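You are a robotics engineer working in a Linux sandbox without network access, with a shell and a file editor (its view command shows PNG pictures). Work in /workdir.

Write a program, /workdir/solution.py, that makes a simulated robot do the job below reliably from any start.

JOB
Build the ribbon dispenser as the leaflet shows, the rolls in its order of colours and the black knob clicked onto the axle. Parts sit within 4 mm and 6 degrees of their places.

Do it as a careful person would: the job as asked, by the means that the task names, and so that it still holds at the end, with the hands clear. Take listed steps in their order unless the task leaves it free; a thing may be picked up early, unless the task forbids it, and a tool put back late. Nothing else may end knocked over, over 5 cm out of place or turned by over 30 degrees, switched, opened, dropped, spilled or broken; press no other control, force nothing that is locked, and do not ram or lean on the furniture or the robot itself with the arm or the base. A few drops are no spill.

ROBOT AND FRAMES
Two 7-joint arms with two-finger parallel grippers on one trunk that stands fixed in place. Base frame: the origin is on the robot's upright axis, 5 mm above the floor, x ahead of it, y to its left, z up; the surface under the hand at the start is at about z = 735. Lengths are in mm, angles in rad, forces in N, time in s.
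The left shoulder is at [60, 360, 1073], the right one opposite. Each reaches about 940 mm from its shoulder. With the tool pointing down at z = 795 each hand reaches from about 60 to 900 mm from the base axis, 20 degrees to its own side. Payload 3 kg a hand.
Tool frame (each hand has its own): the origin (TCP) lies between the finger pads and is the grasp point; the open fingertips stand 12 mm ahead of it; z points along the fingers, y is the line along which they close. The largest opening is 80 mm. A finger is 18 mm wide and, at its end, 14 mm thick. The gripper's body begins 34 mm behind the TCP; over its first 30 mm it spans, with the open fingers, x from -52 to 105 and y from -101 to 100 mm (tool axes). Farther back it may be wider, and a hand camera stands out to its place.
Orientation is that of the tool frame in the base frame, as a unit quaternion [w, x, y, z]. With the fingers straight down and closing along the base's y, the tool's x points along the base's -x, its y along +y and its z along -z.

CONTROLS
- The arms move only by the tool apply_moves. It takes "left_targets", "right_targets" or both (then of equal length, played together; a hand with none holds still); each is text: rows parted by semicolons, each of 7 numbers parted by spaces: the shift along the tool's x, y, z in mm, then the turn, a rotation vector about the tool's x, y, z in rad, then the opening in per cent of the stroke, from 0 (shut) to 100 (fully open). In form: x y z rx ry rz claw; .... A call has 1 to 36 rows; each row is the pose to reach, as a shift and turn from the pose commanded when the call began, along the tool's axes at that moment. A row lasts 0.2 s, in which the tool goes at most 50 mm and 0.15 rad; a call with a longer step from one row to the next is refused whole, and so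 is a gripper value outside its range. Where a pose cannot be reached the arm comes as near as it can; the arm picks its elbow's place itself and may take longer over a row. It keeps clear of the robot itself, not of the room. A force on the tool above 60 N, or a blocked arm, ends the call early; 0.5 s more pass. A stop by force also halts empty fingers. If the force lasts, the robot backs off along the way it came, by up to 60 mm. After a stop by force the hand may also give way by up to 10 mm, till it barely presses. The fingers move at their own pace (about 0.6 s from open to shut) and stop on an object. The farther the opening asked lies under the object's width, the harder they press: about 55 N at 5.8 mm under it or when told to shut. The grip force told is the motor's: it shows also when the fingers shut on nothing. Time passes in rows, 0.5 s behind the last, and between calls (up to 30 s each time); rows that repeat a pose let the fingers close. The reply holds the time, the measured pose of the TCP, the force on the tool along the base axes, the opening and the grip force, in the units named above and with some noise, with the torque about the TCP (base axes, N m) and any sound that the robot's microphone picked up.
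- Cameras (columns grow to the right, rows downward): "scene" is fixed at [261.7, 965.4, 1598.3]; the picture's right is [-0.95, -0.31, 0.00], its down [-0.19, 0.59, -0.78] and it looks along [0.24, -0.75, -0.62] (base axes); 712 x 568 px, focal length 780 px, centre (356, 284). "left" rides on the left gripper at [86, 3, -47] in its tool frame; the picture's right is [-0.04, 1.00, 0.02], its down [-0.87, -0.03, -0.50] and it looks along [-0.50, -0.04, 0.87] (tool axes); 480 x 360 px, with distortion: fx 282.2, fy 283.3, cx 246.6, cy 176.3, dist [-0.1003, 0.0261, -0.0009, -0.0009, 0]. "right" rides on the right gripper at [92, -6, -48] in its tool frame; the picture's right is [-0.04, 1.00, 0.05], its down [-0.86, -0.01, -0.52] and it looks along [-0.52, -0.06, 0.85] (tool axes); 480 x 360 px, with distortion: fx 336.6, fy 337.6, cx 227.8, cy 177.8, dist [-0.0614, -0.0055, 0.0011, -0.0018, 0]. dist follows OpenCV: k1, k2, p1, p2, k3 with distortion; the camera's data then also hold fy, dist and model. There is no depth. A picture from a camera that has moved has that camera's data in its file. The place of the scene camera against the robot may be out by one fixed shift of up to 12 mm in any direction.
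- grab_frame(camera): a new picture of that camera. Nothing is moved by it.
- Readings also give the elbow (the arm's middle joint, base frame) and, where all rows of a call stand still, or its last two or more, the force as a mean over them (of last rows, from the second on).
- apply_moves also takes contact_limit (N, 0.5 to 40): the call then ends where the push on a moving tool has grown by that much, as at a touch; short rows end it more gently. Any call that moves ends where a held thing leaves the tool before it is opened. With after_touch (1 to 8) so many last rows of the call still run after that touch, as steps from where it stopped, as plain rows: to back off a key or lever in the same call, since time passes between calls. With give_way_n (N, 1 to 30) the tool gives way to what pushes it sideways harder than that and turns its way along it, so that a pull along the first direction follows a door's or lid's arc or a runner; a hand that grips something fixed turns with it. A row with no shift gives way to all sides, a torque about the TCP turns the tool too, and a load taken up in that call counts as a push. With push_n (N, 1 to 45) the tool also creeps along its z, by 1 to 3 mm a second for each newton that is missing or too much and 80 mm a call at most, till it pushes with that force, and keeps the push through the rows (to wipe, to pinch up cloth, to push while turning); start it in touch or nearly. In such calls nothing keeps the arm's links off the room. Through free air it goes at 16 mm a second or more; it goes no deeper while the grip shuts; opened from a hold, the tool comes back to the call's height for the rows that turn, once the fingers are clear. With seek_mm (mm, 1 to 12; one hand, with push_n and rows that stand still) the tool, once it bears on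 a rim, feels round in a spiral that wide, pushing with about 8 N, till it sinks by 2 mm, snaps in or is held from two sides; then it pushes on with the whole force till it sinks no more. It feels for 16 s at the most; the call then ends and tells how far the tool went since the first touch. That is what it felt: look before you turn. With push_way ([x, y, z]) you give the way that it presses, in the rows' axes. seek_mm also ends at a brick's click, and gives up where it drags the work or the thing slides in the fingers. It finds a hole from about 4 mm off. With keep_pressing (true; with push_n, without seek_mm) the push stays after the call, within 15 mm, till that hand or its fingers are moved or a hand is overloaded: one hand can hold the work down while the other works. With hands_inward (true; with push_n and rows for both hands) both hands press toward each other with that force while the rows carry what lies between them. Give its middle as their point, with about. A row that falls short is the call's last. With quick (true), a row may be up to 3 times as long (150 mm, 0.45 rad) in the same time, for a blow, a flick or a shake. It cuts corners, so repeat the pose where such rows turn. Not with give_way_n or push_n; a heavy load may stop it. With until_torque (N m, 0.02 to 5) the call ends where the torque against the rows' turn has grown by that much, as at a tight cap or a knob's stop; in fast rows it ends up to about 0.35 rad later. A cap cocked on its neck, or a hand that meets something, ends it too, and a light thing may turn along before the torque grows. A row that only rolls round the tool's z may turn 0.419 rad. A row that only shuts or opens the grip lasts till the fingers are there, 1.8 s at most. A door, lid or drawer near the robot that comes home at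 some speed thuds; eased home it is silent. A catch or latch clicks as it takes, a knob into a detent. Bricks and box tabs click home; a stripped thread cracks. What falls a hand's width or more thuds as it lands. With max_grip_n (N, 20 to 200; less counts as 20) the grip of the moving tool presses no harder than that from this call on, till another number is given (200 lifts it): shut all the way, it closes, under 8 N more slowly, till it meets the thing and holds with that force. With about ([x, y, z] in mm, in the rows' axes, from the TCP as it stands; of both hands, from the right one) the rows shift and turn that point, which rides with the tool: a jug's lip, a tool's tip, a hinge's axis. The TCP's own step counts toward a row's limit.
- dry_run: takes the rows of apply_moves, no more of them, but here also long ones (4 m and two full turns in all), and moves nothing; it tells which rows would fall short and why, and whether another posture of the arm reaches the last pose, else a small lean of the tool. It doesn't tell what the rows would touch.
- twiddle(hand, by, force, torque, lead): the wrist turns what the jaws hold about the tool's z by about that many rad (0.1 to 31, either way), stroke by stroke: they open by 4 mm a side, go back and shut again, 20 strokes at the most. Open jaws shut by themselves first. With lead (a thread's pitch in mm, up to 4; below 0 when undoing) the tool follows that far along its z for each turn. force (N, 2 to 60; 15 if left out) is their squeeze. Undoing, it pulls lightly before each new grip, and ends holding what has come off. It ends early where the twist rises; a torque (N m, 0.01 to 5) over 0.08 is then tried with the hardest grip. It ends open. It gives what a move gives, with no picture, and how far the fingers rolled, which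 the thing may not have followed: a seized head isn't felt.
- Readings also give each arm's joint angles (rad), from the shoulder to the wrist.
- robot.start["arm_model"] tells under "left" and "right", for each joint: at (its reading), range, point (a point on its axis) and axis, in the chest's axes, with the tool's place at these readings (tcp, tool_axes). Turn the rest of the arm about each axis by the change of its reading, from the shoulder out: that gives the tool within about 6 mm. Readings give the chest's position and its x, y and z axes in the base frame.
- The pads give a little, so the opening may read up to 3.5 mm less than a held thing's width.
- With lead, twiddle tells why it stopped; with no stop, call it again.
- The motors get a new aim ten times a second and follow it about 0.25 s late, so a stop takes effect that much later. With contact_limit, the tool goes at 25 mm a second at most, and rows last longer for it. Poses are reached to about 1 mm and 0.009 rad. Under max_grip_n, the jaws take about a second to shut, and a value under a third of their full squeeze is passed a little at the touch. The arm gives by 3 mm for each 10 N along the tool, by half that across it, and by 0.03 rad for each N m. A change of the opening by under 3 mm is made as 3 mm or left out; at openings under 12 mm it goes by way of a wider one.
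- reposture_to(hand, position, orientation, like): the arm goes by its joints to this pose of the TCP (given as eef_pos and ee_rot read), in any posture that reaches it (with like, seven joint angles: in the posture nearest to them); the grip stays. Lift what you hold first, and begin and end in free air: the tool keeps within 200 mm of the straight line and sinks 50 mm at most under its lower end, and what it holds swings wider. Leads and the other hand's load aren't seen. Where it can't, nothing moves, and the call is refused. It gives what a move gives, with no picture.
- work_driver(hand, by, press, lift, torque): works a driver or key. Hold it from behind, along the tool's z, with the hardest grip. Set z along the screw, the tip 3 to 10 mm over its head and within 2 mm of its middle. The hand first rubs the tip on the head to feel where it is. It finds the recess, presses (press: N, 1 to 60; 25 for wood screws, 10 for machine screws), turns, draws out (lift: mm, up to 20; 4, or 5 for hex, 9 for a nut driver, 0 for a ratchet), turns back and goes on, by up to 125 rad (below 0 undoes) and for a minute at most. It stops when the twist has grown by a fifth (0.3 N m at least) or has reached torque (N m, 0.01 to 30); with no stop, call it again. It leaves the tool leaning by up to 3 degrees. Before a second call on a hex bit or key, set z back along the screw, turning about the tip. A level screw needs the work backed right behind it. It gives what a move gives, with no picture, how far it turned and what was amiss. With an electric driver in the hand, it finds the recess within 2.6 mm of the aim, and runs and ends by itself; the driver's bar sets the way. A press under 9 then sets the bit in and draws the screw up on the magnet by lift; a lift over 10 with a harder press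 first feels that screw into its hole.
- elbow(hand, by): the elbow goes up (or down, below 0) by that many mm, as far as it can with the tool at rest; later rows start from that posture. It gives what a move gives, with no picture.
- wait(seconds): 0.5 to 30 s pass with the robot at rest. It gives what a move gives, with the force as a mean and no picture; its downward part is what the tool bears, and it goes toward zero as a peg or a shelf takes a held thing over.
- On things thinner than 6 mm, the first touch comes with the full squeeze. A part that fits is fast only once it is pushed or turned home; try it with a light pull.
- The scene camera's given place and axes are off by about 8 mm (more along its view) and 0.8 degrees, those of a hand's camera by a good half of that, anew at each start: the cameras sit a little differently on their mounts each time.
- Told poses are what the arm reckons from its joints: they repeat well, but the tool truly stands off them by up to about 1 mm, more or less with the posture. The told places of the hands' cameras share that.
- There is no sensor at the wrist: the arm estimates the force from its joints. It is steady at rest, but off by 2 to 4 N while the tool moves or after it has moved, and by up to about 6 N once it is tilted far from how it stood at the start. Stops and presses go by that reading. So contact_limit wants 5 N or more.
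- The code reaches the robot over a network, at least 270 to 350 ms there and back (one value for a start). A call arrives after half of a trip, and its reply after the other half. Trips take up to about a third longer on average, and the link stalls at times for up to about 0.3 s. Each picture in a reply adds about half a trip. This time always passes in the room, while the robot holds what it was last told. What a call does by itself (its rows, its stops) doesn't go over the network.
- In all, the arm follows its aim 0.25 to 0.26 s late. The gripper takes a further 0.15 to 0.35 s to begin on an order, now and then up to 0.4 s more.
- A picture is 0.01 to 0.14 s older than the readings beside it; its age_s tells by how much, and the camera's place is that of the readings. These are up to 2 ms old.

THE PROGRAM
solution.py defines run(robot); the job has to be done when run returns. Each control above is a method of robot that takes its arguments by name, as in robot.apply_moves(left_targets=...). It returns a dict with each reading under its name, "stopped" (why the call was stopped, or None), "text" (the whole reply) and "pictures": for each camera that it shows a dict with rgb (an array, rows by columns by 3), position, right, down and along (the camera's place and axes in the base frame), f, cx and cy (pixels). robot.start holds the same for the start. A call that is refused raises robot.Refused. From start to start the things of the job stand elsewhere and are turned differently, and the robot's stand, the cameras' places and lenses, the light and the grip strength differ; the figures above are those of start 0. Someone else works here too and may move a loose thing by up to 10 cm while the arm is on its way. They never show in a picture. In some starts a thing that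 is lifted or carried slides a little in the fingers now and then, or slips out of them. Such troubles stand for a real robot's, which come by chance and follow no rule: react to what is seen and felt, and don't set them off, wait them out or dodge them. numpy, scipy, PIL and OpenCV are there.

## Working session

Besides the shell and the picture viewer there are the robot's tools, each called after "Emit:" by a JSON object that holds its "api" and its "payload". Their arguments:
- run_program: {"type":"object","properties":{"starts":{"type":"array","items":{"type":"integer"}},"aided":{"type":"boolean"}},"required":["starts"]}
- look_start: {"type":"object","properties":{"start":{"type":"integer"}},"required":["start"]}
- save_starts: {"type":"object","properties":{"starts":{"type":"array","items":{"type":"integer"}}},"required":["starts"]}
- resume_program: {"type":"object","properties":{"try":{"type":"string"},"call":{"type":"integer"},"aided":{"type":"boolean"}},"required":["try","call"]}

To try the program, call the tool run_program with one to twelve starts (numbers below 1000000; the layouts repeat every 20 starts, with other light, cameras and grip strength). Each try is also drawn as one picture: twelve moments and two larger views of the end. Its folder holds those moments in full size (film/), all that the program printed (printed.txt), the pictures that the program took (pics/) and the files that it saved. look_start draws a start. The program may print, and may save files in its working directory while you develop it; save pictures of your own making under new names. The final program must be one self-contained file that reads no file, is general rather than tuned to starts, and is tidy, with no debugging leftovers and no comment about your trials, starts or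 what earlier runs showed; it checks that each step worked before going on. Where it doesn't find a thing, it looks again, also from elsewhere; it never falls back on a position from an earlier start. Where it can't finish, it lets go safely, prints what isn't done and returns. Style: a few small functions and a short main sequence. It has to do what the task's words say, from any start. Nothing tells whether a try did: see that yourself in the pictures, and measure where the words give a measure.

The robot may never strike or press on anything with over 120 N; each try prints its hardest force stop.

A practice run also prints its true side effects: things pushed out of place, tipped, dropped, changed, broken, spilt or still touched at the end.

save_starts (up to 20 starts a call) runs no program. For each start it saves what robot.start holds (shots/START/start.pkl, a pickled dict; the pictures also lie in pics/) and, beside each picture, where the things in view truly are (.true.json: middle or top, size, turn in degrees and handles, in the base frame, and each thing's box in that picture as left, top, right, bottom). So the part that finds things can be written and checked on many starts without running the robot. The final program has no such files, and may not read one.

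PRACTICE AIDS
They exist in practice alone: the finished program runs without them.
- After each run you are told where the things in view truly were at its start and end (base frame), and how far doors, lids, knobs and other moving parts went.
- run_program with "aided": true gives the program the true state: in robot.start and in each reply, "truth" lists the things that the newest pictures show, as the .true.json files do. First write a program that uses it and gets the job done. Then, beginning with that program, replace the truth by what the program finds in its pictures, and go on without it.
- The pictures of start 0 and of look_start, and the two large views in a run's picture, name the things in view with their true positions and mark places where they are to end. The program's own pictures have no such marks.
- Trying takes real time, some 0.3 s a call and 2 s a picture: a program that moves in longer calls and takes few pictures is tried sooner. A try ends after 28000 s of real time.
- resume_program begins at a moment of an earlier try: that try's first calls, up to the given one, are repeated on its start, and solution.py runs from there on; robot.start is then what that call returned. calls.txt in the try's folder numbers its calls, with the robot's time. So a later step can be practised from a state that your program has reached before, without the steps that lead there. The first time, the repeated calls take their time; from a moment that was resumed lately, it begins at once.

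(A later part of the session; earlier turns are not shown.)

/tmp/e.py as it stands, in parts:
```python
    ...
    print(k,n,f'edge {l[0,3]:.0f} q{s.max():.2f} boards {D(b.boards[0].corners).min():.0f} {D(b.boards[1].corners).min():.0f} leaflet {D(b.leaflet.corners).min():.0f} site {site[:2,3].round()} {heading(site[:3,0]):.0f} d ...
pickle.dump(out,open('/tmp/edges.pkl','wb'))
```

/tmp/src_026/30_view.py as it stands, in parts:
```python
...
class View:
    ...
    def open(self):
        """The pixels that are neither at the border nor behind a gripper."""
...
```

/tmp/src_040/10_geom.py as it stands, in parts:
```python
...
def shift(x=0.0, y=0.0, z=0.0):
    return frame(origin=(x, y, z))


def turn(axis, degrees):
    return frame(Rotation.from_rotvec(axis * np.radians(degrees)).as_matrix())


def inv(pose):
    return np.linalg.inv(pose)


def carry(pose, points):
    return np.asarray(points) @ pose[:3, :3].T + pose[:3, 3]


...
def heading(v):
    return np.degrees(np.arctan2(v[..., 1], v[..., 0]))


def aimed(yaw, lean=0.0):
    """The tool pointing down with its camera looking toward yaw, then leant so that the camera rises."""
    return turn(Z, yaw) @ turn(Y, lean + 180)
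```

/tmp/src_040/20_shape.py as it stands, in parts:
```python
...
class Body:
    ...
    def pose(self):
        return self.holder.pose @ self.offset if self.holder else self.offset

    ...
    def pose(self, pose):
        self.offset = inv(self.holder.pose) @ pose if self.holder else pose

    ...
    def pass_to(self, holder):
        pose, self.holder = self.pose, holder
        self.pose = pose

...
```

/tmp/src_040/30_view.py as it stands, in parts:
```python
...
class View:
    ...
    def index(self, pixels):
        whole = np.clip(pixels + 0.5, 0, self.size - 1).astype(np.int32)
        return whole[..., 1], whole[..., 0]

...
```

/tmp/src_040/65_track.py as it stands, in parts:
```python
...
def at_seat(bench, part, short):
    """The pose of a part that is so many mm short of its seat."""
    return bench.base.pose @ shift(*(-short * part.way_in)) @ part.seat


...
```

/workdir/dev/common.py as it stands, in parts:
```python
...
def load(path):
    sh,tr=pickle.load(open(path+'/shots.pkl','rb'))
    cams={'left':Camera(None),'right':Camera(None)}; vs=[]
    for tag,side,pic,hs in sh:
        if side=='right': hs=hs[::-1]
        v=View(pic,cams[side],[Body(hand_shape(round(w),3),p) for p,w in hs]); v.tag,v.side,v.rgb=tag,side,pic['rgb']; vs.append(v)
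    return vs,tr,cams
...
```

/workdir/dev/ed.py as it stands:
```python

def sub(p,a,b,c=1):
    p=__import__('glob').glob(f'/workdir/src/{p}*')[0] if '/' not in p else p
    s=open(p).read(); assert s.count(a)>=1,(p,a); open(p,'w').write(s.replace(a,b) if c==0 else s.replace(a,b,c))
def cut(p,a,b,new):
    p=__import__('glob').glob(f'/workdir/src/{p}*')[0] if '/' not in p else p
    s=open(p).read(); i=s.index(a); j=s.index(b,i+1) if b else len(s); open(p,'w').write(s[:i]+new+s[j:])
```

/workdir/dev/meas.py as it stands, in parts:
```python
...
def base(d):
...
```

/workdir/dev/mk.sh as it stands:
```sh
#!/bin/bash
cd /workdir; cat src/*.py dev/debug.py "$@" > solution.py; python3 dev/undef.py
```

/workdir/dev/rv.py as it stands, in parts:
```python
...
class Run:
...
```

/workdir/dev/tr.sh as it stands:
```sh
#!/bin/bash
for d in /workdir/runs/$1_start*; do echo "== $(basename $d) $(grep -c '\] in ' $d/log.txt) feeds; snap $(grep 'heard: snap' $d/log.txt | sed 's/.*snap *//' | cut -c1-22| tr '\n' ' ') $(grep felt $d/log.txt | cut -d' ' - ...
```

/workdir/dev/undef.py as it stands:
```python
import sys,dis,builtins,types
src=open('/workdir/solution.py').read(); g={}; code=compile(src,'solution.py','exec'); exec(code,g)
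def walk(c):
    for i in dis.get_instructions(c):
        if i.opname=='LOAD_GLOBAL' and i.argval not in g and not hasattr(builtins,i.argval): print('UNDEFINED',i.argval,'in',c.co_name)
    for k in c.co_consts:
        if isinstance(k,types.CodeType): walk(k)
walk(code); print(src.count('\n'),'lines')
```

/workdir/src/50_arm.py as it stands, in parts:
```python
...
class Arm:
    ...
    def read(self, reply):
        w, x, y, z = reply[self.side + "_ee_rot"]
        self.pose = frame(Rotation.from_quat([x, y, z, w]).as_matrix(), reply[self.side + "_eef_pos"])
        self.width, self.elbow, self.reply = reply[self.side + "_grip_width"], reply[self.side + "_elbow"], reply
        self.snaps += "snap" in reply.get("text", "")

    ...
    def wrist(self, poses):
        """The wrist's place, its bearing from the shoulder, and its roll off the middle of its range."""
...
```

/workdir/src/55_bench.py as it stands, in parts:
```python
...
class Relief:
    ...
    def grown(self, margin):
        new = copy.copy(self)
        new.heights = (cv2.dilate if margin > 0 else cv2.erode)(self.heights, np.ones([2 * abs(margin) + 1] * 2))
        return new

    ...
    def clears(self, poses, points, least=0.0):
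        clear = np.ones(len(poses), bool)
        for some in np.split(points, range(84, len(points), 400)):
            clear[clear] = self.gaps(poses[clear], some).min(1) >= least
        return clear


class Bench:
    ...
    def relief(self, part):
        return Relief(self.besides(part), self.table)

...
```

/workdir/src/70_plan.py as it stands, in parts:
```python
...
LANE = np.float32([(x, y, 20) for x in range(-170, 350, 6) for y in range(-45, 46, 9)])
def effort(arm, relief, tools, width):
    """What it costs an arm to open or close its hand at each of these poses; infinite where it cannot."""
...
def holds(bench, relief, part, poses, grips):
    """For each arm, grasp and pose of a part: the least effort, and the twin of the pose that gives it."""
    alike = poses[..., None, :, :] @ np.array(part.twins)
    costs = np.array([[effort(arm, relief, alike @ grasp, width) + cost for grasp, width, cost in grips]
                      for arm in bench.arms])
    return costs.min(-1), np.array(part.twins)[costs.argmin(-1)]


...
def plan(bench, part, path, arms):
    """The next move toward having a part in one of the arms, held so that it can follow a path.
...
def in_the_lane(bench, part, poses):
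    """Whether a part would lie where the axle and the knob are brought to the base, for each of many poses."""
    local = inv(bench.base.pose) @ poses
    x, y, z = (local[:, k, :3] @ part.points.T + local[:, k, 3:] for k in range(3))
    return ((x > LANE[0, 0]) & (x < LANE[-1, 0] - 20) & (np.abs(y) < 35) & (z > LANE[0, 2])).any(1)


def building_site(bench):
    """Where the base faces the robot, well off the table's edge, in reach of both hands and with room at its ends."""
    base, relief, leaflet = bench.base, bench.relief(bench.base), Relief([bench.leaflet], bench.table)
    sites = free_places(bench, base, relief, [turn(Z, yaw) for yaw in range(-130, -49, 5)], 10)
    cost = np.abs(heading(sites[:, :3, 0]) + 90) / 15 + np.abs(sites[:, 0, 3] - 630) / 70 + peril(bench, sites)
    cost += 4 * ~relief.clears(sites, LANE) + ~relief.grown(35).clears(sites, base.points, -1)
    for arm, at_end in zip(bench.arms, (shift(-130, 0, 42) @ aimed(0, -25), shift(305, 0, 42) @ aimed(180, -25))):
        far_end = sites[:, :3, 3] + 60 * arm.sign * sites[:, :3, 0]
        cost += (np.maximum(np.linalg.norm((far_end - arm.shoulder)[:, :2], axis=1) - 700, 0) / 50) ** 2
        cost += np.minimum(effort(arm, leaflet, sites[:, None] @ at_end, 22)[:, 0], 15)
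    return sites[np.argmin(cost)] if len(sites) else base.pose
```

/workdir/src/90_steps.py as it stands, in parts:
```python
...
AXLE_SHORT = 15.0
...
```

```bash
cd /workdir && cat > /tmp/e5.py <<'E'
exec(open('/workdir/dev/rv.py').read())
log=lambda *a:None
r=Run('045_start146',485); b=r.b
p=r.parts[8]; path=np.array([at_seat(b,p,o) for o in np.linspace(p.lead,15,12)]); rel=b.relief(p)
np.set_printoptions(precision=1,suppress=True,linewidth=200)
c,_=holds(b,rel,p,np.array([p.pose,*path]),p.grasps)
print('min per pose right',c[1].min(0)); print('left',c[0].min(0))
for g,row in zip(p.grasps,c[1]):
    if np.isfinite(row[1:]).sum()>6: print(g[0][:3,3],g[0][:3,2],row)
print([bool(in_the_lane(b,o,o.pose[None])[0]) for o in r.parts[9:]], b.base.pose[:3,3], heading(b.base.pose[:3,0]), b.right.wall, b.table)
im=cv2.applyColorMap(np.uint8(np.clip((rel.heights-b.table)*5,0,255)),cv2.COLORMAP_TURBO)
for q in carry(b.base.pose,LANE)[::3]: cv2.circle(im,(int(q[1]+900),int(q[0]-150)),1,(255,255,255))
cv2.imwrite('/tmp/a.png',im[200:850,350:1450][::-1,::-1])
E
python3 /tmp/e5.py; cat src/50_arm.py
```

```text
min per pose right [1.4 0.5 1.5 1.3 1.  1.3 0.3 1.3 1.  1.  1.1 1.4 1.5]
left [inf inf 7.1 4.4 2.7 2.1 0.4 1.6 1.9 2.2 0.8 0.5 3. ]
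[False, False] [631.2  52.7 736.3] -65.30736251871988 [[   1.     0.1    0.   700. ]
 [  -0.1    1.     0.  -673. ]
 [   0.     0.     1.   736.3]
 [   0.     0.     0.     1. ]] 736.3462761929575
# ---------------------------------------------------------------- arms

STROKE = 80.0
HOME_X, HOME_Y = 410, 365
ROW_MM, ROW_DEGREES, MOST_ROWS = 42.0, 7.5, 23
JOINT_BULGE = 125
HAND_EXTREMES = np.array([(x, y, z, 1) for x, y in ((110, 0), (-60, 0), (0, 103), (0, -103)) for z in (-35, -230)])


class Trouble(Exception):
    """A step did not work."""


class NoWay(Trouble):
    """No move was found for a step."""


class Arm:
    def __init__(self, robot, side):
        self.robot, self.side, self.other = robot, side, None
        self.sign = 1 if side == "left" else -1
        chest = frame(np.transpose(robot.start["chest axes"]), robot.start["chest position"])
        self.shoulder = carry(chest, [60, 360 * self.sign, 0])
        self.home = shift(HOME_X, HOME_Y * self.sign, 1100) @ aimed(0, 5)
        self.porch = shift(140, -30 * self.sign) @ self.home
        self.posture = [-0.25 * self.sign, -0.6, 0.22 * self.sign, 2.55, 0.12 * self.sign, 1.3, -0.12 * self.sign]
        self.wall, self.missed, self.snaps = shift(y=620 * self.sign), [], 0
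        self.read(robot.start)
        self.aim, self.opening = self.pose, STROKE
        self.camera = Camera(inv(self.pose) @ told_pose(robot.start["pictures"][side]))

    def read(self, reply):
        w, x, y, z = reply[self.side + "_ee_rot"]
        self.pose = frame(Rotation.from_quat([x, y, z, w]).as_matrix(), reply[self.side + "_eef_pos"])
        self.width, self.elbow, self.reply = reply[self.side + "_grip_width"], reply[self.side + "_elbow"], reply
        self.snaps += "snap" in reply.get("text", "")

    def hand(self, margin=0):
        return Body(hand_shape(round(self.width), margin), self.pose)

    def wrist(self, poses):
        """The wrist's place, its bearing from the shoulder, and its roll off the middle of its range."""
        across, closing, along, place = np.moveaxis(poses[..., :3, :], -1, 0)
        flange = place - 207 * along
        forearm = unit((flange - self.shoulder) * [1, 1, 0]) - 0.45 * Z
        offset = unit(np.cross(along, np.cross(forearm, along)))
        roll = np.degrees(np.arctan2(-(offset * closing).sum(-1), -(offset * across).sum(-1))) + 45 * self.sign
        return flange - 88 * offset, heading(forearm), (roll + 180) % 360 - 180

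    def underside(self, poses):
        """The lowest point of the wrist's housing, which dips as the axis of its joint tilts."""
        place = self.wrist(poses)[0]
        axis = unit(np.cross(poses[..., :3, 2], place - poses[..., :3, 3]))
        return place - (72 + 75 * np.abs(axis[..., 2:])) * Z

    def room(self, points):
        """How far points are from the wall on this arm's side."""
        return -self.sign * carry(inv(self.wall), points)[..., 1]

    def strain(self, poses):
        """How awkward poses are for this arm; infinite where they are out of its reach."""
        place, _, roll = self.wrist(poses)
        distance = np.linalg.norm(place - self.shoulder, axis=-1)
        strain = 3 * ramp(distance, 660, 718) + 3 * ramp(distance, 310, 235) + 3 * ramp(np.abs(roll), 100, 160)
        strain += 2 * ramp(self.room(place), JOINT_BULGE + 75, JOINT_BULGE + 15)
        beyond = (distance > 718) | (distance < 235) | (np.abs(roll) > 160)
        extremes = np.swapaxes(poses[..., :3, :] @ HAND_EXTREMES.T, -1, -2)
        at_other_home = (extremes[..., 0] < HOME_X + 115) & (self.sign * extremes[..., 1] < 150 - HOME_Y)
        beyond |= (at_other_home | (self.room(extremes) < 15)).any(-1) | (self.room(place) < JOINT_BULGE + 15)
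        for missed in self.missed:
            beyond |= np.all(np.linalg.norm(poses - missed, axis=-2) < [0.15, 0.15, 0.15, 40], axis=-1)
        return np.where(beyond, np.inf, strain)

    def coordinates(self, pose):
        """Place, swing and spin of a pose; straight lines in these keep the wrist within its range."""
        axis = np.cross(-Z, pose[:3, 2])
        swing = unit(axis) * np.arctan2(np.linalg.norm(axis), -pose[2, 2])
        spin = heading(Rotation.from_rotvec(-swing).apply(-pose[:3, 0]))
        _, bearing, roll = self.wrist(pose)
        spin += 360 * round((bearing + roll - 45 * self.sign - spin) / 360)
        return np.r_[pose[:3, 3], swing, spin]

    def way(self, targets, stride):
        """Poses, a row apart, that lead through the targets."""
        poses, stops = [], [self.coordinates(pose) for pose in (self.aim, *targets)]
        for a, b in zip(stops, stops[1:]):
            degrees = np.degrees(np.linalg.norm((b - a)[3:6])) + abs((b - a)[6])
            count = int(max(np.linalg.norm((b - a)[:3]) / ROW_MM, degrees / ROW_DEGREES) / stride) + 1
            poses += [twist(c[:6]) @ aimed(c[6]) for c in np.linspace(a, b, count + 1)[1:]]
        return poses

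    def rows(self, poses):
        rows = np.array([[*between(self.aim, pose), 100 * self.opening / STROKE] for pose in poses])
        for before, spin in zip(rows[:, 3:6], rows[1:, 3:6]):
            if np.linalg.norm(spin - before) > np.pi:
                spin -= 2 * np.pi * unit(spin)
        return {self.side + "_targets": "; ".join(" ".join("%.5f" % v for v in row) for row in rows)}

    def reaches(self, *targets):
        try:
            return "every row is in reach" in self.robot.dry_run(**self.rows(self.way(targets, 7)))["text"]
        except self.robot.Refused:
            return False

    def send(self, poses, **options):
        """Play rows; true if all of them ran. A stop leaves both arms aimed at where they are."""
        reply, self.aim = self.robot.apply_moves(**self.rows(poses), **options), poses[-1]
        whole = not reply["stopped"] and "out of reach" not in reply["text"]
        for arm in (self, self.other):
            arm.read(reply)
            arm.aim = arm.aim if whole else arm.pose
        return whole

    def move(self, *targets, stride=1.0, **options):
        """Go through the targets, keeping an eye on the elbow; true if nothing stopped the arm."""
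        poses = self.way(targets, stride)
        while poses:
            if stride == 1 and not options:
                self.tuck_in()
            elif self.room(self.elbow) < JOINT_BULGE + 25 * stride:
                self.read(self.robot.elbow(hand=self.side, by=60))
            count = int(np.clip((self.room(self.elbow) - JOINT_BULGE) / (14 * stride), 2, MOST_ROWS))
            if not self.send(poses[:count], **options):
                return False
            del poses[:count]
        return True

    def go(self, *targets, **options):
        self.move(*targets, **options)
        self.verify(targets[-1])

    def verify(self, pose):
        if max(gap(pose, self.pose)) > 3.5:
            self.aim = self.pose
            raise Trouble(f"the {self.side} arm fell short ({self.reply['stopped'] or 'no stop was told'})")

    def grip(self, opening):
        self.opening = float(np.clip(opening, 0, STROKE))
        self.send([self.aim] * 2)

    def reposture(self, pose, joints):
        """Go to a pose by the joints, in the posture nearest to the given one."""
        orientation = np.roll(Rotation.from_matrix(pose[:3, :3]).as_quat(), 1).tolist()
        with contextlib.suppress(self.robot.Refused):
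            self.read(self.robot.reposture_to(hand=self.side, position=pose[:3, 3].tolist(),
                                              orientation=orientation, like=joints))
            self.aim = self.pose if self.reply["stopped"] else pose

    def tuck_in(self):
        """Swing an elbow that has wandered out toward the wall back in; the tool may sway meanwhile."""
        first, second, third, *others = map(float, self.reply[self.side + "_joint angles"])
        swing = min(max(third, -0.45), 0.45)
        if self.sign * swing < -0.1 and self.room(self.elbow) < JOINT_BULGE + 30 + 120 * abs(swing):
            self.reposture(self.aim, [first + swing, second, third - swing, *others])
```

View /tmp/a.png

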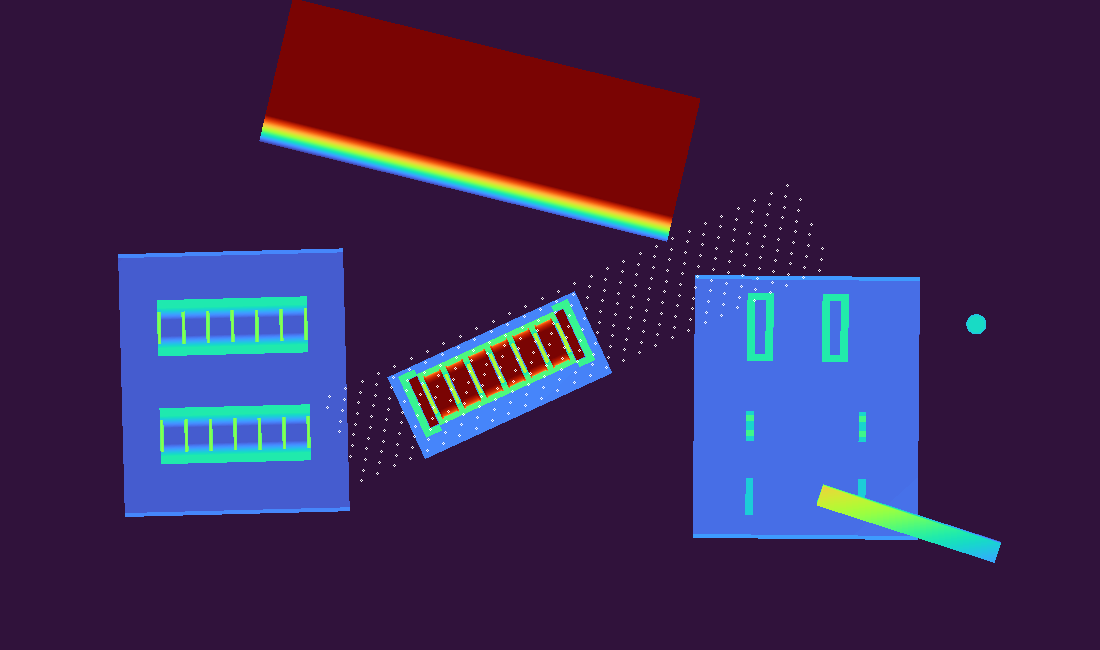

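```bash
cd /workdir && python3 - <<'E'
exec(open('/workdir/dev/ed.py').read())
sub('70','''    for arm, at_end in zip(bench.arms, (shift(-130, 0, 42) @ aimed(0, -25), shift(305, 0, 42) @ aimed(180, -25))):
''','''    for arm, stations, spin in zip(bench.arms, ((-130, -100), range(105, 306, 40)), (0, 180)):
''')
sub('70','''        cost += np.minimum(effort(arm, leaflet, sites[:, None] @ at_end, 22)[:, 0], 15)
''','''        tools = sites[:, None, None] @ np.array([[shift(x, 0, 42) @ aimed(spin, -25)] for x in stations])
        cost += np.minimum(effort(arm, leaflet, tools, 22).max((1, 2)), 30)
''')
E
cat > /tmp/e2.py <<'E'
exec(open('/workdir/dev/rv.py').read())
import time,sys
log=lambda *a:None
for k,(n,l) in pickle.load(open('/tmp/edges.pkl','rb')).items():
    if k%2!=int(sys.argv[1]): continue
    r=Run(n); b=r.b; t=time.time(); site=building_site(b); t=time.time()-t; D=lambda p:-carry(inv(l),p)[...,1]
    rel=b.relief(b.base); line=f'{k} {t:.0f}s {site[:2,3].round()} {heading(site[:3,0]):.0f} depth {D(site[:3,3]):.0f} lane {int(rel.clears(site[None],LANE)[0])} room {int(rel.grown(35).clears(site[None],b.base.points,-1)[0])}'
    for p in [b.base,*r.parts]:
        short=AXLE_SHORT if isinstance(p,Axle) else 2 if isinstance(p,Knob) else 0
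        arms=[b.right] if isinstance(p,Axle) else [b.left] if isinstance(p,Knob) else b.arms
        path=[site] if p is b.base else [at_seat(b,p,o) for o in np.linspace(p.lead,short,2+int(p.lead/20))]
        p.pass_to(None)
        if isinstance(p,(Axle,Knob)):
            rl=b.relief(p); w=[]
            for dx,dy,a in((0,0,0),(8,0,0),(5,5,2),(5,-5,-2)):
                M=shift(dx,dy)@site@turn(Z,a)@inv(site)
                w.append(holds(b,rl,p,M@np.array(path),p.grasps)[0][b.arms.index(arms[0])].max(1).min())
            line+=f' {p.name}{np.round(w,1)}'
        try:
            for i in range(4):
                m=plan(b,p,path,arms)
                if m.lies is None:
                    d=np.linalg.norm(m.arm.wrist(m.end)[0]-m.arm.shoulder)
                    if d>665: line+=f' [{p.name[:7]} d{d:.0f}]'
                    break
                line+=f' {p.name.split()[-1]}@{D(m.lies[:3,3]):.0f}'; p.pose=m.lies; p.stays+=(m.lies[:3,3],)
        except Trouble: line+=f' NOWAY {p.name}'
        if p is b.base: p.pose=site
        else: p.holder,p.offset=b.base,p.seat
    print(line,flush=True)
E
cat dev/common.py | head -20; time python3 /tmp/e.py 2>&1 | tail -22
```

```text
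import glob,pickle,time,sys,os
os.environ['OMP_NUM_THREADS']='1'; os.environ['OPENBLAS_NUM_THREADS']='1'
for f in sorted(glob.glob('/workdir/src/*.py')): exec(compile(open(f).read(),f,'exec'))
cv2.setNumThreads(1)
np.set_printoptions(precision=2,suppress=True,linewidth=200)
def load(path):
    sh,tr=pickle.load(open(path+'/shots.pkl','rb'))
    cams={'left':Camera(None),'right':Camera(None)}; vs=[]
    for tag,side,pic,hs in sh:
        if side=='right': hs=hs[::-1]
        v=View(pic,cams[side],[Body(hand_shape(round(w),3),p) for p,w in hs]); v.tag,v.side,v.rgb=tag,side,pic['rgb']; vs.append(v)
    return vs,tr,cams
def draw(v,bodies,sc=2,others=()):
    im=cv2.resize(np.ascontiguousarray(v.rgb[...,::-1]),None,fx=sc,fy=sc,interpolation=cv2.INTER_CUBIC)
    v.sway=getattr(v,'last_sway',v.sway)
    for b in bodies:
        P,_,m,w=sight(b,v,{*bodies,*others}-{b},2)
        if len(P):
          for p,e,w1 in zip(v.project(P),m,w): cv2.circle(im,tuple((((p+.5)*sc-.5)*8).astype(int)),5,(255,0,0) if w1<.3 else (0,255,0) if abs(e)<.8 else (0,0,255),-1,cv2.LINE_AA,3)
    v.sway=np.zeros(6)
0 028_start100 edge 417 q0.75 boards 25 18 leaflet 413 site [620. -10.] -95 depth 203
1 042_start201 edge 435 q0.83 boards 49 39 leaflet 393 site [620. -40.] -90 depth 182
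2 040_start142 edge 528 q0.91 boards 23 13 leaflet 366 site [630.  90.] -90 depth 105
3 045_start143 edge 474 q0.83 boards 36 33 leaflet 396 site [630.   0.] -90 depth 156
4 042_start204 edge 570 q0.92 boards 31 93 leaflet 330 site [670. -60.] -90 depth 102
5 040_start125 edge 420 q0.88 boards 46 72 leaflet 403 site [620.  10.] -90 depth 200
6 045_start146 edge 399 q0.71 boards 59 69 leaflet 364 site [580.  40.] -115 depth 179
7 036_start127 edge 522 q0.79 boards 44 88 leaflet 393 site [650.  30.] -90 depth 126
8 040_start128 edge 474 q0.86 boards 24 45 leaflet 387 site [630.  50.] -75 depth 158
9 045_start149 edge 492 q0.87 boards 17 63 leaflet 400 site [630.  10.] -90 depth 137
10 045_start150 edge 525 q0.74 boards 32 39 leaflet 355 site [630. -60.] -105 depth 110
11 036_start131 edge 549 q0.84 boards 36 64 leaflet 372 site [680. -80.] -110 depth 134
12 026_start32 edge 411 q0.88 boards 37 107 leaflet 404 site [580.  30.] -80 depth 166
13 040_start133 edge 495 q0.75 boards 50 28 leaflet 407 site [630.   0.] -90 depth 134
14 040_start134 edge 570 q0.87 boards 38 50 leaflet 402 site [700. -30.] -105 depth 129
15 042_start135 edge 414 q0.81 boards 29 49 leaflet 413 site [610. -10.] -90 depth 196
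16 045_start156 edge 423 q0.79 boards 55 21 leaflet 356 site [ 550. -130.] -60 depth 136
17 045_start137 edge 432 q0.87 boards 35 58 leaflet 426 site [640. -30.] -85 depth 208
18 042_start138 edge 558 q0.79 boards 35 41 leaflet 380 site [660. -50.] -90 depth 103
19 040_start139 edge 597 q0.87 boards 41 51 leaflet 387 site [690.  60.] -85 depth 98
real	2m59.896s
user	2m37.855s
sys	0m16.793s
```

```bash
cd /workdir && (python3 /tmp/e2.py 0 > /tmp/o0.txt 2>&1 & python3 /tmp/e2.py 1 > /tmp/o1.txt 2>&1; wait); cat /tmp/o0.txt /tmp/o1.txt | sort -n
```

```text
0 9s [620. -10.] -95 depth 203 lane 1 room 1 axle[1.5 1.5 1.5 0.5] knob[2.9 inf 1.5 inf] knob@106
1 5s [620. -40.] -90 depth 182 lane 1 room 1 axle[1.5 1.5 1.5 0.5] axle@210 knob[2.9 inf 1.5 inf] knob@85
2 6s [630.  90.] -90 depth 105 lane 1 room 1 axle[0.5 0.5 1.5 0.5] knob[2.9 inf 1.5 inf] knob@135 NOWAY rail
3 3s [630.   0.] -90 depth 156 lane 0 room 0 axle[1.5 1.5 2.9 1.2] axle@280 knob[2.2 inf 1.5 inf] knob@187
4 3s [670. -60.] -90 depth 102 lane 1 room 0 axle[1.5 1.5 1.5 0.5] knob[2.9 inf 1.5 inf] knob@207 knob@200
5 8s [620.  10.] -90 depth 200 lane 1 room 1 axle[1.5 1.5 1.5 0.5] axle@329 knob[2.9 inf 1.5 inf] knob@105
6 5s [580.  40.] -115 depth 179 lane 1 room 1 axle[1.5 1.5 3.5 1.5] knob[2.9 inf 1.5 inf] knob@184
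7 4s [650.  30.] -90 depth 126 lane 1 room 0 axle[1.5 1.5 1.5 0.5] knob[2.9 inf 1.5 inf] knob@161
8 2s [630.  50.] -75 depth 158 lane 1 room 0 axle[1.5 1.5 1.5 0.5] axle@177 knob[2.9 inf 2.9 inf] knob@185
9 2s [630.  10.] -90 depth 137 lane 0 room 0 axle[1.5 1.5 2.2 1.2] knob[3.5 inf 1.5 inf] knob@199
10 5s [630. -60.] -105 depth 110 lane 1 room 1 axle[1.5 1.5 3.5 1.2] knob[2.9 inf 1.5 inf] knob@240
11 4s [680. -80.] -110 depth 134 lane 1 room 0 [green r d676] [red rol d680] [blue ro d667] [purple  d677] axle[1.5 1.5 3.5 1.5] knob[3.5 inf 1.5 inf] knob@67
12 6s [580.  30.] -80 depth 166 lane 1 room 1 axle[1.5 1.5 1.5 0.5] knob[2.9 inf 1.5 inf] knob@276
13 6s [630.   0.] -90 depth 134 lane 1 room 1 axle[1.5 1.5 1.5 1.2] knob[2.9 inf 1.5 inf] knob@88
14 4s [700. -30.] -105 depth 129 lane 1 room 0 [red rol d666] [green r d668] [yellow  d670] [purple  d666] axle[1.5 2.2 3.5 1.5] knob[3.5 inf 1.5 inf] knob@91
15 6s [610. -10.] -90 depth 196 lane 1 room 1 axle[1.5 1.5 1.5 0.5] knob[2.9 inf 1.5 inf] knob@106
16 6s [ 550. -130.] -60 depth 136 lane 1 room 1 axle[1.5 1.5 1.5 0.5] knob[2.9 inf 3.5 inf] knob@300
17 5s [640. -30.] -85 depth 208 lane 1 room 1 axle[1.5 1.5 1.5 0.5] knob[2.9 inf 1.5 inf] knob@138
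18 5s [660. -50.] -90 depth 103 lane 1 room 0 axle[1.2 1.2 2.2 0.5] knob[2.9 inf 1.5 inf] knob@263
19 3s [690.  60.] -85 depth 98 lane 0 room 0 axle[3.2 3.2 3.6 2.6] axle@162 knob[2.9 inf 1.5 inf] knob@137 knob@95
```

```bash
cd /workdir && cp -r src /tmp/src_046 && dev/mk.sh && grep -c fault solution.py; tail -5 solution.py
```

```text
2086 lines
4
def run(robot):
    try: _run0(robot)
    except Exception:
        import traceback; log("CRASH", traceback.format_exc()[-700:]); print("CRASH", traceback.format_exc()[-200:])
    pickle.dump((DBG.get("ck"), DBG["shots"]), open("ck.pkl", "wb")); log("cpu", time.process_time())
```

Emit:
{"api": "run_program", "payload": {"starts": [146,132,151,154,159,148], "aided": true}}

```text
start 146: the program ran to its end; ended at 1594 s after 779 calls; force stops 0; side effects: none; picture: runs/046_start146/film.png
truly, at the start (base frame, mm): ribbon dispenser base middle [537.0, -14.0, 751.0], turned 9.0 degrees; ribbon roll middle [673.0, 305.0, 768.0], turned 160.0 degrees; ribbon roll middle [565.0, 277.0, 768.0], turned -143.0 degrees; ribbon roll middle [564.0, 326.0, 768.0], turned 157.0 degrees; ribbon roll middle [675.0, 255.0, 768.0], turned 142.0 degrees; ribbon roll middle [672.0, 354.0, 768.0], turned -179.0 degrees; ribbon roll middle [563.0, 375.0, 768.0], turned 159.0 degrees; wooden cheek middle [673.0, -210.0, 781.0], turned 90.0 degrees; wooden cheek middle [673.0, -286.0, 781.0], turned 89.0 degrees; steel axle middle [544.0, -263.0, 749.0], turned 169.0 degrees; wooden rail middle [474.0, -358.0, 752.0], turned 72.0 degrees; black end knob middle [674.0, -425.0, 744.0], turned -69.0 degrees; parts board middle [593.0, -256.0, 746.0], turned -91.0 degrees; parts board middle [616.0, 315.0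, 749.0], turned -88.0 degrees
truly, at the end (base frame, mm): ribbon dispenser base middle [577.0, 45.0, 751.0], turned -115.0 degrees; ribbon roll middle [610.0, 98.0, 771.0], turned -21.0 degrees; ribbon roll middle [599.0, 76.0, 771.0], turned 155.0 degrees; ribbon roll middle [589.0, 53.0, 771.0], turned 155.0 degrees; ribbon roll middle [578.0, 31.0, 771.0], turned 155.0 degrees; ribbon roll middle [568.0, 8.0, 771.0], turned -25.0 degrees; ribbon roll middle [558.0, -13.0, 771.0], turned -25.0 degrees; wooden cheek middle [618.0, 115.0, 785.0], turned -115.0 degrees; wooden cheek middle [550.0, -30.0, 785.0], turned 65.0 degrees; steel axle middle [583.0, 42.0, 770.0], turned 155.0 degrees; wooden rail middle [584.0, 43.0, 820.0], turned 65.0 degrees; parts board middle [616.0, 315.0, 749.0], turned -88.0 degrees; parts board middle [592.0, -257.0, 746.0], turned -91.0 degrees
Trying again, as the fingers did not close on the knob.
The ribbon dispenser is built.

start 132: the program ran to its end; ended at 1430 s after 716 calls; force stops 0; side effects: none; picture: runs/046_start132/film.png
truly, at the start (base frame, mm): ribbon dispenser base middle [572.0, -11.0, 747.0], turned 168.0 degrees; ribbon roll middle [577.0, 374.0, 764.0], turned 59.0 degrees; ribbon roll middle [557.0, 278.0, 764.0], turned -6.0 degrees; ribbon roll middle [567.0, 326.0, 764.0], turned 164.0 degrees; ribbon roll middle [668.0, 281.0, 764.0], turned -114.0 degrees; ribbon roll middle [656.0, 205.0, 762.0], turned -13.0 degrees; ribbon roll middle [678.0, 329.0, 764.0], turned -66.0 degrees; wooden cheek middle [711.0, -288.0, 778.0], turned 87.0 degrees; wooden cheek middle [707.0, -364.0, 778.0], turned 87.0 degrees; steel axle middle [608.0, -344.0, 749.0], turned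 -142.0 degrees; wooden rail middle [499.0, -279.0, 748.0], turned 100.0 degrees; black end knob middle [748.0, -172.0, 741.0], turned -34.0 degrees; parts board middle [615.0, 304.0, 745.0], turned -101.0 degrees; parts board middle [628.0, -331.0, 742.0], turned -93.0 degrees; leaflet middle [939.0, 67.0, 866.0], turned -100.0 degrees
truly, at the end (base frame, mm): ribbon dispenser base middle [575.0, 34.0, 747.0], turned -80.0 degrees; ribbon roll middle [573.0, 96.0, 768.0], turned 10.0 degrees; ribbon roll middle [577.0, 71.0, 768.0], turned 10.0 degrees; ribbon roll middle [581.0, 47.0, 768.0], turned 10.0 degrees; ribbon roll middle [585.0, 23.0, 768.0], turned 10.0 degrees; ribbon roll middle [589.0, -1.0, 767.0], turned 10.0 degrees; ribbon roll middle [593.0, -26.0, 768.0], turned 10.0 degrees; wooden cheek middle [569.0, 115.0, 782.0], turned 100.0 degrees; wooden cheek middle [597.0, -44.0, 781.0], turned 100.0 degrees; steel axle middle [583.0, 34.0, 767.0], turned -170.0 degrees; wooden rail middle [583.0, 36.0, 816.0], turned 100.0 degrees; black end knob middle [566.0, 129.0, 767.0], turned 10.0 degrees; parts board middle [619.0, 303.0, 745.0], turned -101.0 degrees; parts board middle [628.0, -331.0, 742.0], turned -93.0 degrees
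The ribbon dispenser is built.

start 151: the program ran to its end; ended at 1405 s after 670 calls; force stops 0; side effects: none; picture: runs/046_start151/film.png
truly, at the start (base frame, mm): ribbon dispenser base middle [756.0, -157.0, 760.0], turned -147.0 degrees; ribbon roll middle [783.0, 93.0, 778.0], turned -22.0 degrees; ribbon roll middle [679.0, 177.0, 778.0], turned 166.0 degrees; ribbon roll middle [791.0, 193.0, 778.0], turned -7.0 degrees; ribbon roll middle [787.0, 143.0, 778.0], turned -7.0 degrees; ribbon roll middle [675.0, 127.0, 778.0], turned 5.0 degrees; ribbon roll middle [683.0, 227.0, 778.0], turned -66.0 degrees; wooden cheek middle [807.0, -415.0, 792.0], turned 99.0 degrees; wooden cheek middle [813.0, -468.0, 792.0], turned 88.0 degrees; steel axle middle [712.0, -438.0, 764.0], turned 178.0 degrees; wooden rail middle [606.0, -471.0, 763.0], turned 75.0 degrees; black end knob middle [832.0, -518.0, 760.0], turned 48.0 degrees; parts board middle [732.0, -436.0, 755.0], turned -92.0 degrees; parts board middle [731.0, 161.0, 758.0], turned -95.0 degrees
truly, at the end (base frame, mm): ribbon dispenser base middle [677.0, -72.0, 760.0], turned -110.0 degrees; ribbon roll middle [705.0, -15.0, 781.0], turned -20.0 degrees; ribbon roll middle [697.0, -39.0, 781.0], turned 160.0 degrees; ribbon roll middle [688.0, -63.0, 781.0], turned 160.0 degrees; ribbon roll middle [680.0, -86.0, 781.0], turned -20.0 degrees; ribbon roll middle [671.0, -110.0, 781.0], turned -20.0 degrees; ribbon roll middle [663.0, -134.0, 781.0], turned 160.0 degrees; wooden cheek middle [712.0, 3.0, 795.0], turned 70.0 degrees; wooden cheek middle [657.0, -152.0, 795.0], turned 70.0 degrees; steel axle middle [684.0, -76.0, 780.0], turned 161.0 degrees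; wooden rail middle [685.0, -74.0, 831.0], turned 70.0 degrees; black end knob middle [717.0, 17.0, 780.0], turned 161.0 degrees
The ribbon dispenser is built.

start 154: the program ran to its end; ended at 1451 s after 677 calls; force stops 0; side effects: none; picture: runs/046_start154/film.png
truly, at the start (base frame, mm): ribbon dispenser base middle [778.0, -52.0, 757.0], turned -117.0 degrees; ribbon roll middle [697.0, 193.0, 775.0], turned -6.0 degrees; ribbon roll middle [814.0, 206.0, 775.0], turned 16.0 degrees; ribbon roll middle [820.0, 258.0, 775.0], turned -9.0 degrees; ribbon roll middle [703.0, 245.0, 775.0], turned 27.0 degrees; ribbon roll middle [808.0, 155.0, 775.0], turned -5.0 degrees; ribbon roll middle [709.0, 297.0, 775.0], turned -9.0 degrees; wooden cheek middle [862.0, -380.0, 789.0], turned 91.0 degrees; wooden cheek middle [862.0, -460.0, 789.0], turned 91.0 degrees; steel axle middle [757.0, -434.0, 761.0], turned -180.0 degrees; wooden rail middle [670.0, -447.0, 762.0], turned 88.0 degrees; black end knob middle [877.0, -546.0, 756.0], turned -16.0 degrees; parts board middle [756.0, 226.0, 755.0], turned -97.0 degrees; parts board middle [777.0, -431.0, 752.0], turned -89.0 degrees
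truly, at the end (base frame, mm): ribbon dispenser base middle [695.0, -21.0, 757.0], turned -105.0 degrees; ribbon roll middle [719.0, 38.0, 779.0], turned -15.0 degrees; ribbon roll middle [713.0, 15.0, 779.0], turned -15.0 degrees; ribbon roll middle [706.0, -11.0, 779.0], turned -15.0 degrees; ribbon roll middle [699.0, -37.0, 779.0], turned 165.0 degrees; ribbon roll middle [692.0, -62.0, 779.0], turned -15.0 degrees; ribbon roll middle [685.0, -86.0, 779.0], turned -15.0 degrees; wooden cheek middle [680.0, -105.0, 793.0], turned 75.0 degrees; wooden cheek middle [724.0, 59.0, 793.0], turned 75.0 degrees; steel axle middle [703.0, -25.0, 778.0], turned 165.0 degrees; wooden rail middle [703.0, -23.0, 830.0], turned 75.0 degrees; black end knob middle [729.0, 74.0, 778.0], turned -15.0 degrees
The ribbon dispenser is built.

start 159: the program ran to its end; ended at 1536 s after 790 calls; force stops 0; side effects: none; picture: runs/046_start159/film.png
truly, at the start (base frame, mm): ribbon dispenser base middle [756.0, 185.0, 760.0], turned -131.0 degrees; ribbon roll middle [796.0, 427.0, 777.0], turned -18.0 degrees; ribbon roll middle [686.0, 498.0, 777.0], turned -5.0 degrees; ribbon roll middle [798.0, 378.0, 777.0], turned -83.0 degrees; ribbon roll middle [687.0, 449.0, 777.0], turned 75.0 degrees; ribbon roll middle [795.0, 476.0, 777.0], turned 67.0 degrees; ribbon roll middle [688.0, 400.0, 777.0], turned 1.0 degrees; wooden cheek middle [892.0, -114.0, 791.0], turned 100.0 degrees; wooden cheek middle [899.0, -166.0, 791.0], turned 106.0 degrees; steel axle middle [789.0, -155.0, 762.0], turned -21.0 degrees; wooden rail middle [712.0, -177.0, 763.0], turned -113.0 degrees; black end knob middle [934.0, -210.0, 759.0], turned 44.0 degrees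; parts board middle [739.0, 438.0, 758.0], turned -89.0 degrees; parts board middle [814.0, -161.0, 755.0], turned -74.0 degrees
truly, at the end (base frame, mm): ribbon dispenser base middle [688.0, 84.0, 760.0], turned -85.0 degrees; ribbon roll middle [691.0, 145.0, 780.0], turned 5.0 degrees; ribbon roll middle [693.0, 120.0, 780.0], turned 5.0 degrees; ribbon roll middle [695.0, 96.0, 780.0], turned 5.0 degrees; ribbon roll middle [697.0, 71.0, 781.0], turned 5.0 degrees; ribbon roll middle [699.0, 48.0, 781.0], turned 5.0 degrees; ribbon roll middle [701.0, 24.0, 780.0], turned 5.0 degrees; wooden cheek middle [688.0, 165.0, 794.0], turned 95.0 degrees; wooden cheek middle [703.0, 4.0, 794.0], turned 95.0 degrees; steel axle middle [696.0, 83.0, 780.0], turned -175.0 degrees; wooden rail middle [696.0, 85.0, 829.0], turned 95.0 degrees; black end knob middle [688.0, 179.0, 780.0], turned -175.0 degrees
The ribbon dispenser is built.

start 148: the program ran to its end; ended at 522 s after 282 calls; force stops 0; side effects: none; picture: runs/046_start148/film.png
truly, at the start (base frame, mm): ribbon dispenser base middle [658.0, 66.0, 762.0], turned -150.0 degrees; ribbon roll middle [694.0, 290.0, 779.0], turned -35.0 degrees; ribbon roll middle [600.0, 385.0, 779.0], turned -16.0 degrees; ribbon roll middle [684.0, 241.0, 779.0], turned 109.0 degrees; ribbon roll middle [590.0, 336.0, 779.0], turned -16.0 degrees; ribbon roll middle [581.0, 287.0, 779.0], turned -18.0 degrees; ribbon roll middle [704.0, 339.0, 779.0], turned 171.0 degrees; wooden cheek middle [750.0, -119.0, 793.0], turned 103.0 degrees; wooden cheek middle [775.0, -170.0, 793.0], turned 107.0 degrees; steel axle middle [681.0, -188.0, 760.0], turned 39.0 degrees; wooden rail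 middle [547.0, -264.0, 760.0], turned 91.0 degrees; black end knob middle [625.0, -223.0, 761.0], turned 167.0 degrees; parts board middle [681.0, -184.0, 757.0], turned -77.0 degrees; parts board middle [640.0, 314.0, 760.0], turned -101.0 degrees
truly, at the end (base frame, mm): ribbon dispenser base middle [606.0, 87.0, 762.0], turned -150.0 degrees; ribbon roll middle [694.0, 290.0, 779.0], turned -35.0 degrees; ribbon roll middle [600.0, 385.0, 779.0], turned -16.0 degrees; ribbon roll middle [684.0, 241.0, 779.0], turned 109.0 degrees; ribbon roll middle [590.0, 336.0, 779.0], turned -16.0 degrees; ribbon roll middle [581.0, 287.0, 779.0], turned -18.0 degrees; ribbon roll middle [704.0, 339.0, 779.0], turned 171.0 degrees; wooden cheek middle [750.0, -119.0, 793.0], turned 103.0 degrees; wooden cheek middle [775.0, -170.0, 793.0], turned 107.0 degrees; steel axle middle [681.0, -188.0, 760.0], turned 39.0 degrees; wooden rail middle [547.0, -264.0, 760.0], turned 91.0 degrees; black end knob middle [625.0, -223.0, 761.0], turned 167.0 degrees; parts board middle [640.0, 314.0, 760.0], turned -101.0 degrees
Not finished, as the base was not found. Not in place: all parts.
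```

```bash
cd /workdir && dev/tr.sh 046; cut -c1-220 runs/046_start148/log.txt | head -70
```

```text
== 046_start132 13 feeds; snap l[-8.3  28.7   3.8   0  felt 0.21
== 046_start146 12 feeds; snap l[10.7  22.   -1.3  -0  felt 0.32
[601 1256s] TROUBLE the fingers did not close on the knob
== 046_start148 0 feeds; snap  felt 19.46
felt 18.96
[134 250s] TROUBLE in survey
[206 378s] TROUBLE in survey
== 046_start151 12 feeds; snap l[ 3.5  10.9  -0.5  -0  felt 0.35
== 046_start154 12 feeds; snap l[ 4.3  19.9   0.7   0  felt 0.99
== 046_start159 12 feeds; snap l[-4.4  22.2   6.4   0  felt -0.09
[28 40s] find base s0.83 True 300 0.62 [663.6  56.9 744.4] [-0.87 -0.5  -0.  ]
[28 40s] find leaflet s0.80 True 300 0.46 [969.8  22.  747. ] [-0. -1. -0.]
[28 40s] wall 1000.00 -12.00 0.34
[28 40s] wall -598.00 2.50 0.78
[79 148s]    move: {'contact_limit': 11} stopped in row 6 (left hand): touch;  l[-0.4   1.8   3.7  -0.07  0.07 -0.03][641.  96. 788.]
[80 149s]    move: {'contact_limit': 6} stopped in row 4 (left hand): touch;  l[-0.7   1.7   3.5  -0.04  0.07 -0.06][641.  96. 788.]
[81 151s] felt 19.46
[82 156s]    move: {'contact_limit': 11} stopped in row 6 (left hand): touch;  l[-0.7   1.1   3.3  -0.06  0.07 -0.1 ][641.  95. 787.]
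[83 158s]    move: {'contact_limit': 7} stopped in row 7 (left hand): touch;  l[-1.    1.6   3.8  -0.09  0.06 -0.09][641.  95. 787.]
[84 159s] felt 18.96
[84 159s] find board s0.29 False 300 0.15 [855.6  37.6 975.6] [-0.05 -1.    0.  ]
[110 206s] find board s0.32 False 360 0.14 [860.9  52.7 935.4] [ 1.   -0.03 -0.  ]
[134 250s] find board s0.42 False 420 0.21 [853.5 720.9 770. ] [ 0.99  0.17 -0.  ]
[134 250s] TROUBLE in survey
[158 292s] find base s0.45 False 300 0.29 [721.3 294.2 758.3] [-0.19 -0.98 -0.  ]
[182 332s] find base s0.43 False 360 0.28 [732.6 288.3 748.5] [-0.19 -0.98 -0.  ]
[206 378s] find base s0.69 False 420 0.00 [614.   73.2 745.3] [-0.87 -0.49  0.  ]
[206 378s] TROUBLE in survey
[230 420s] find base s0.45 False 300 0.30 [720.4 293.3 758.8] [-0.19 -0.98  0.  ]
[254 465s] find base s0.42 False 360 0.27 [733.  287.1 748.7] [-0.2  -0.98  0.  ]
[278 508s] find base s0.42 False 420 0.26 [725.  290.  750.2] [-0.19 -0.98 -0.  ]
[282 522s] cpu 111.96
```

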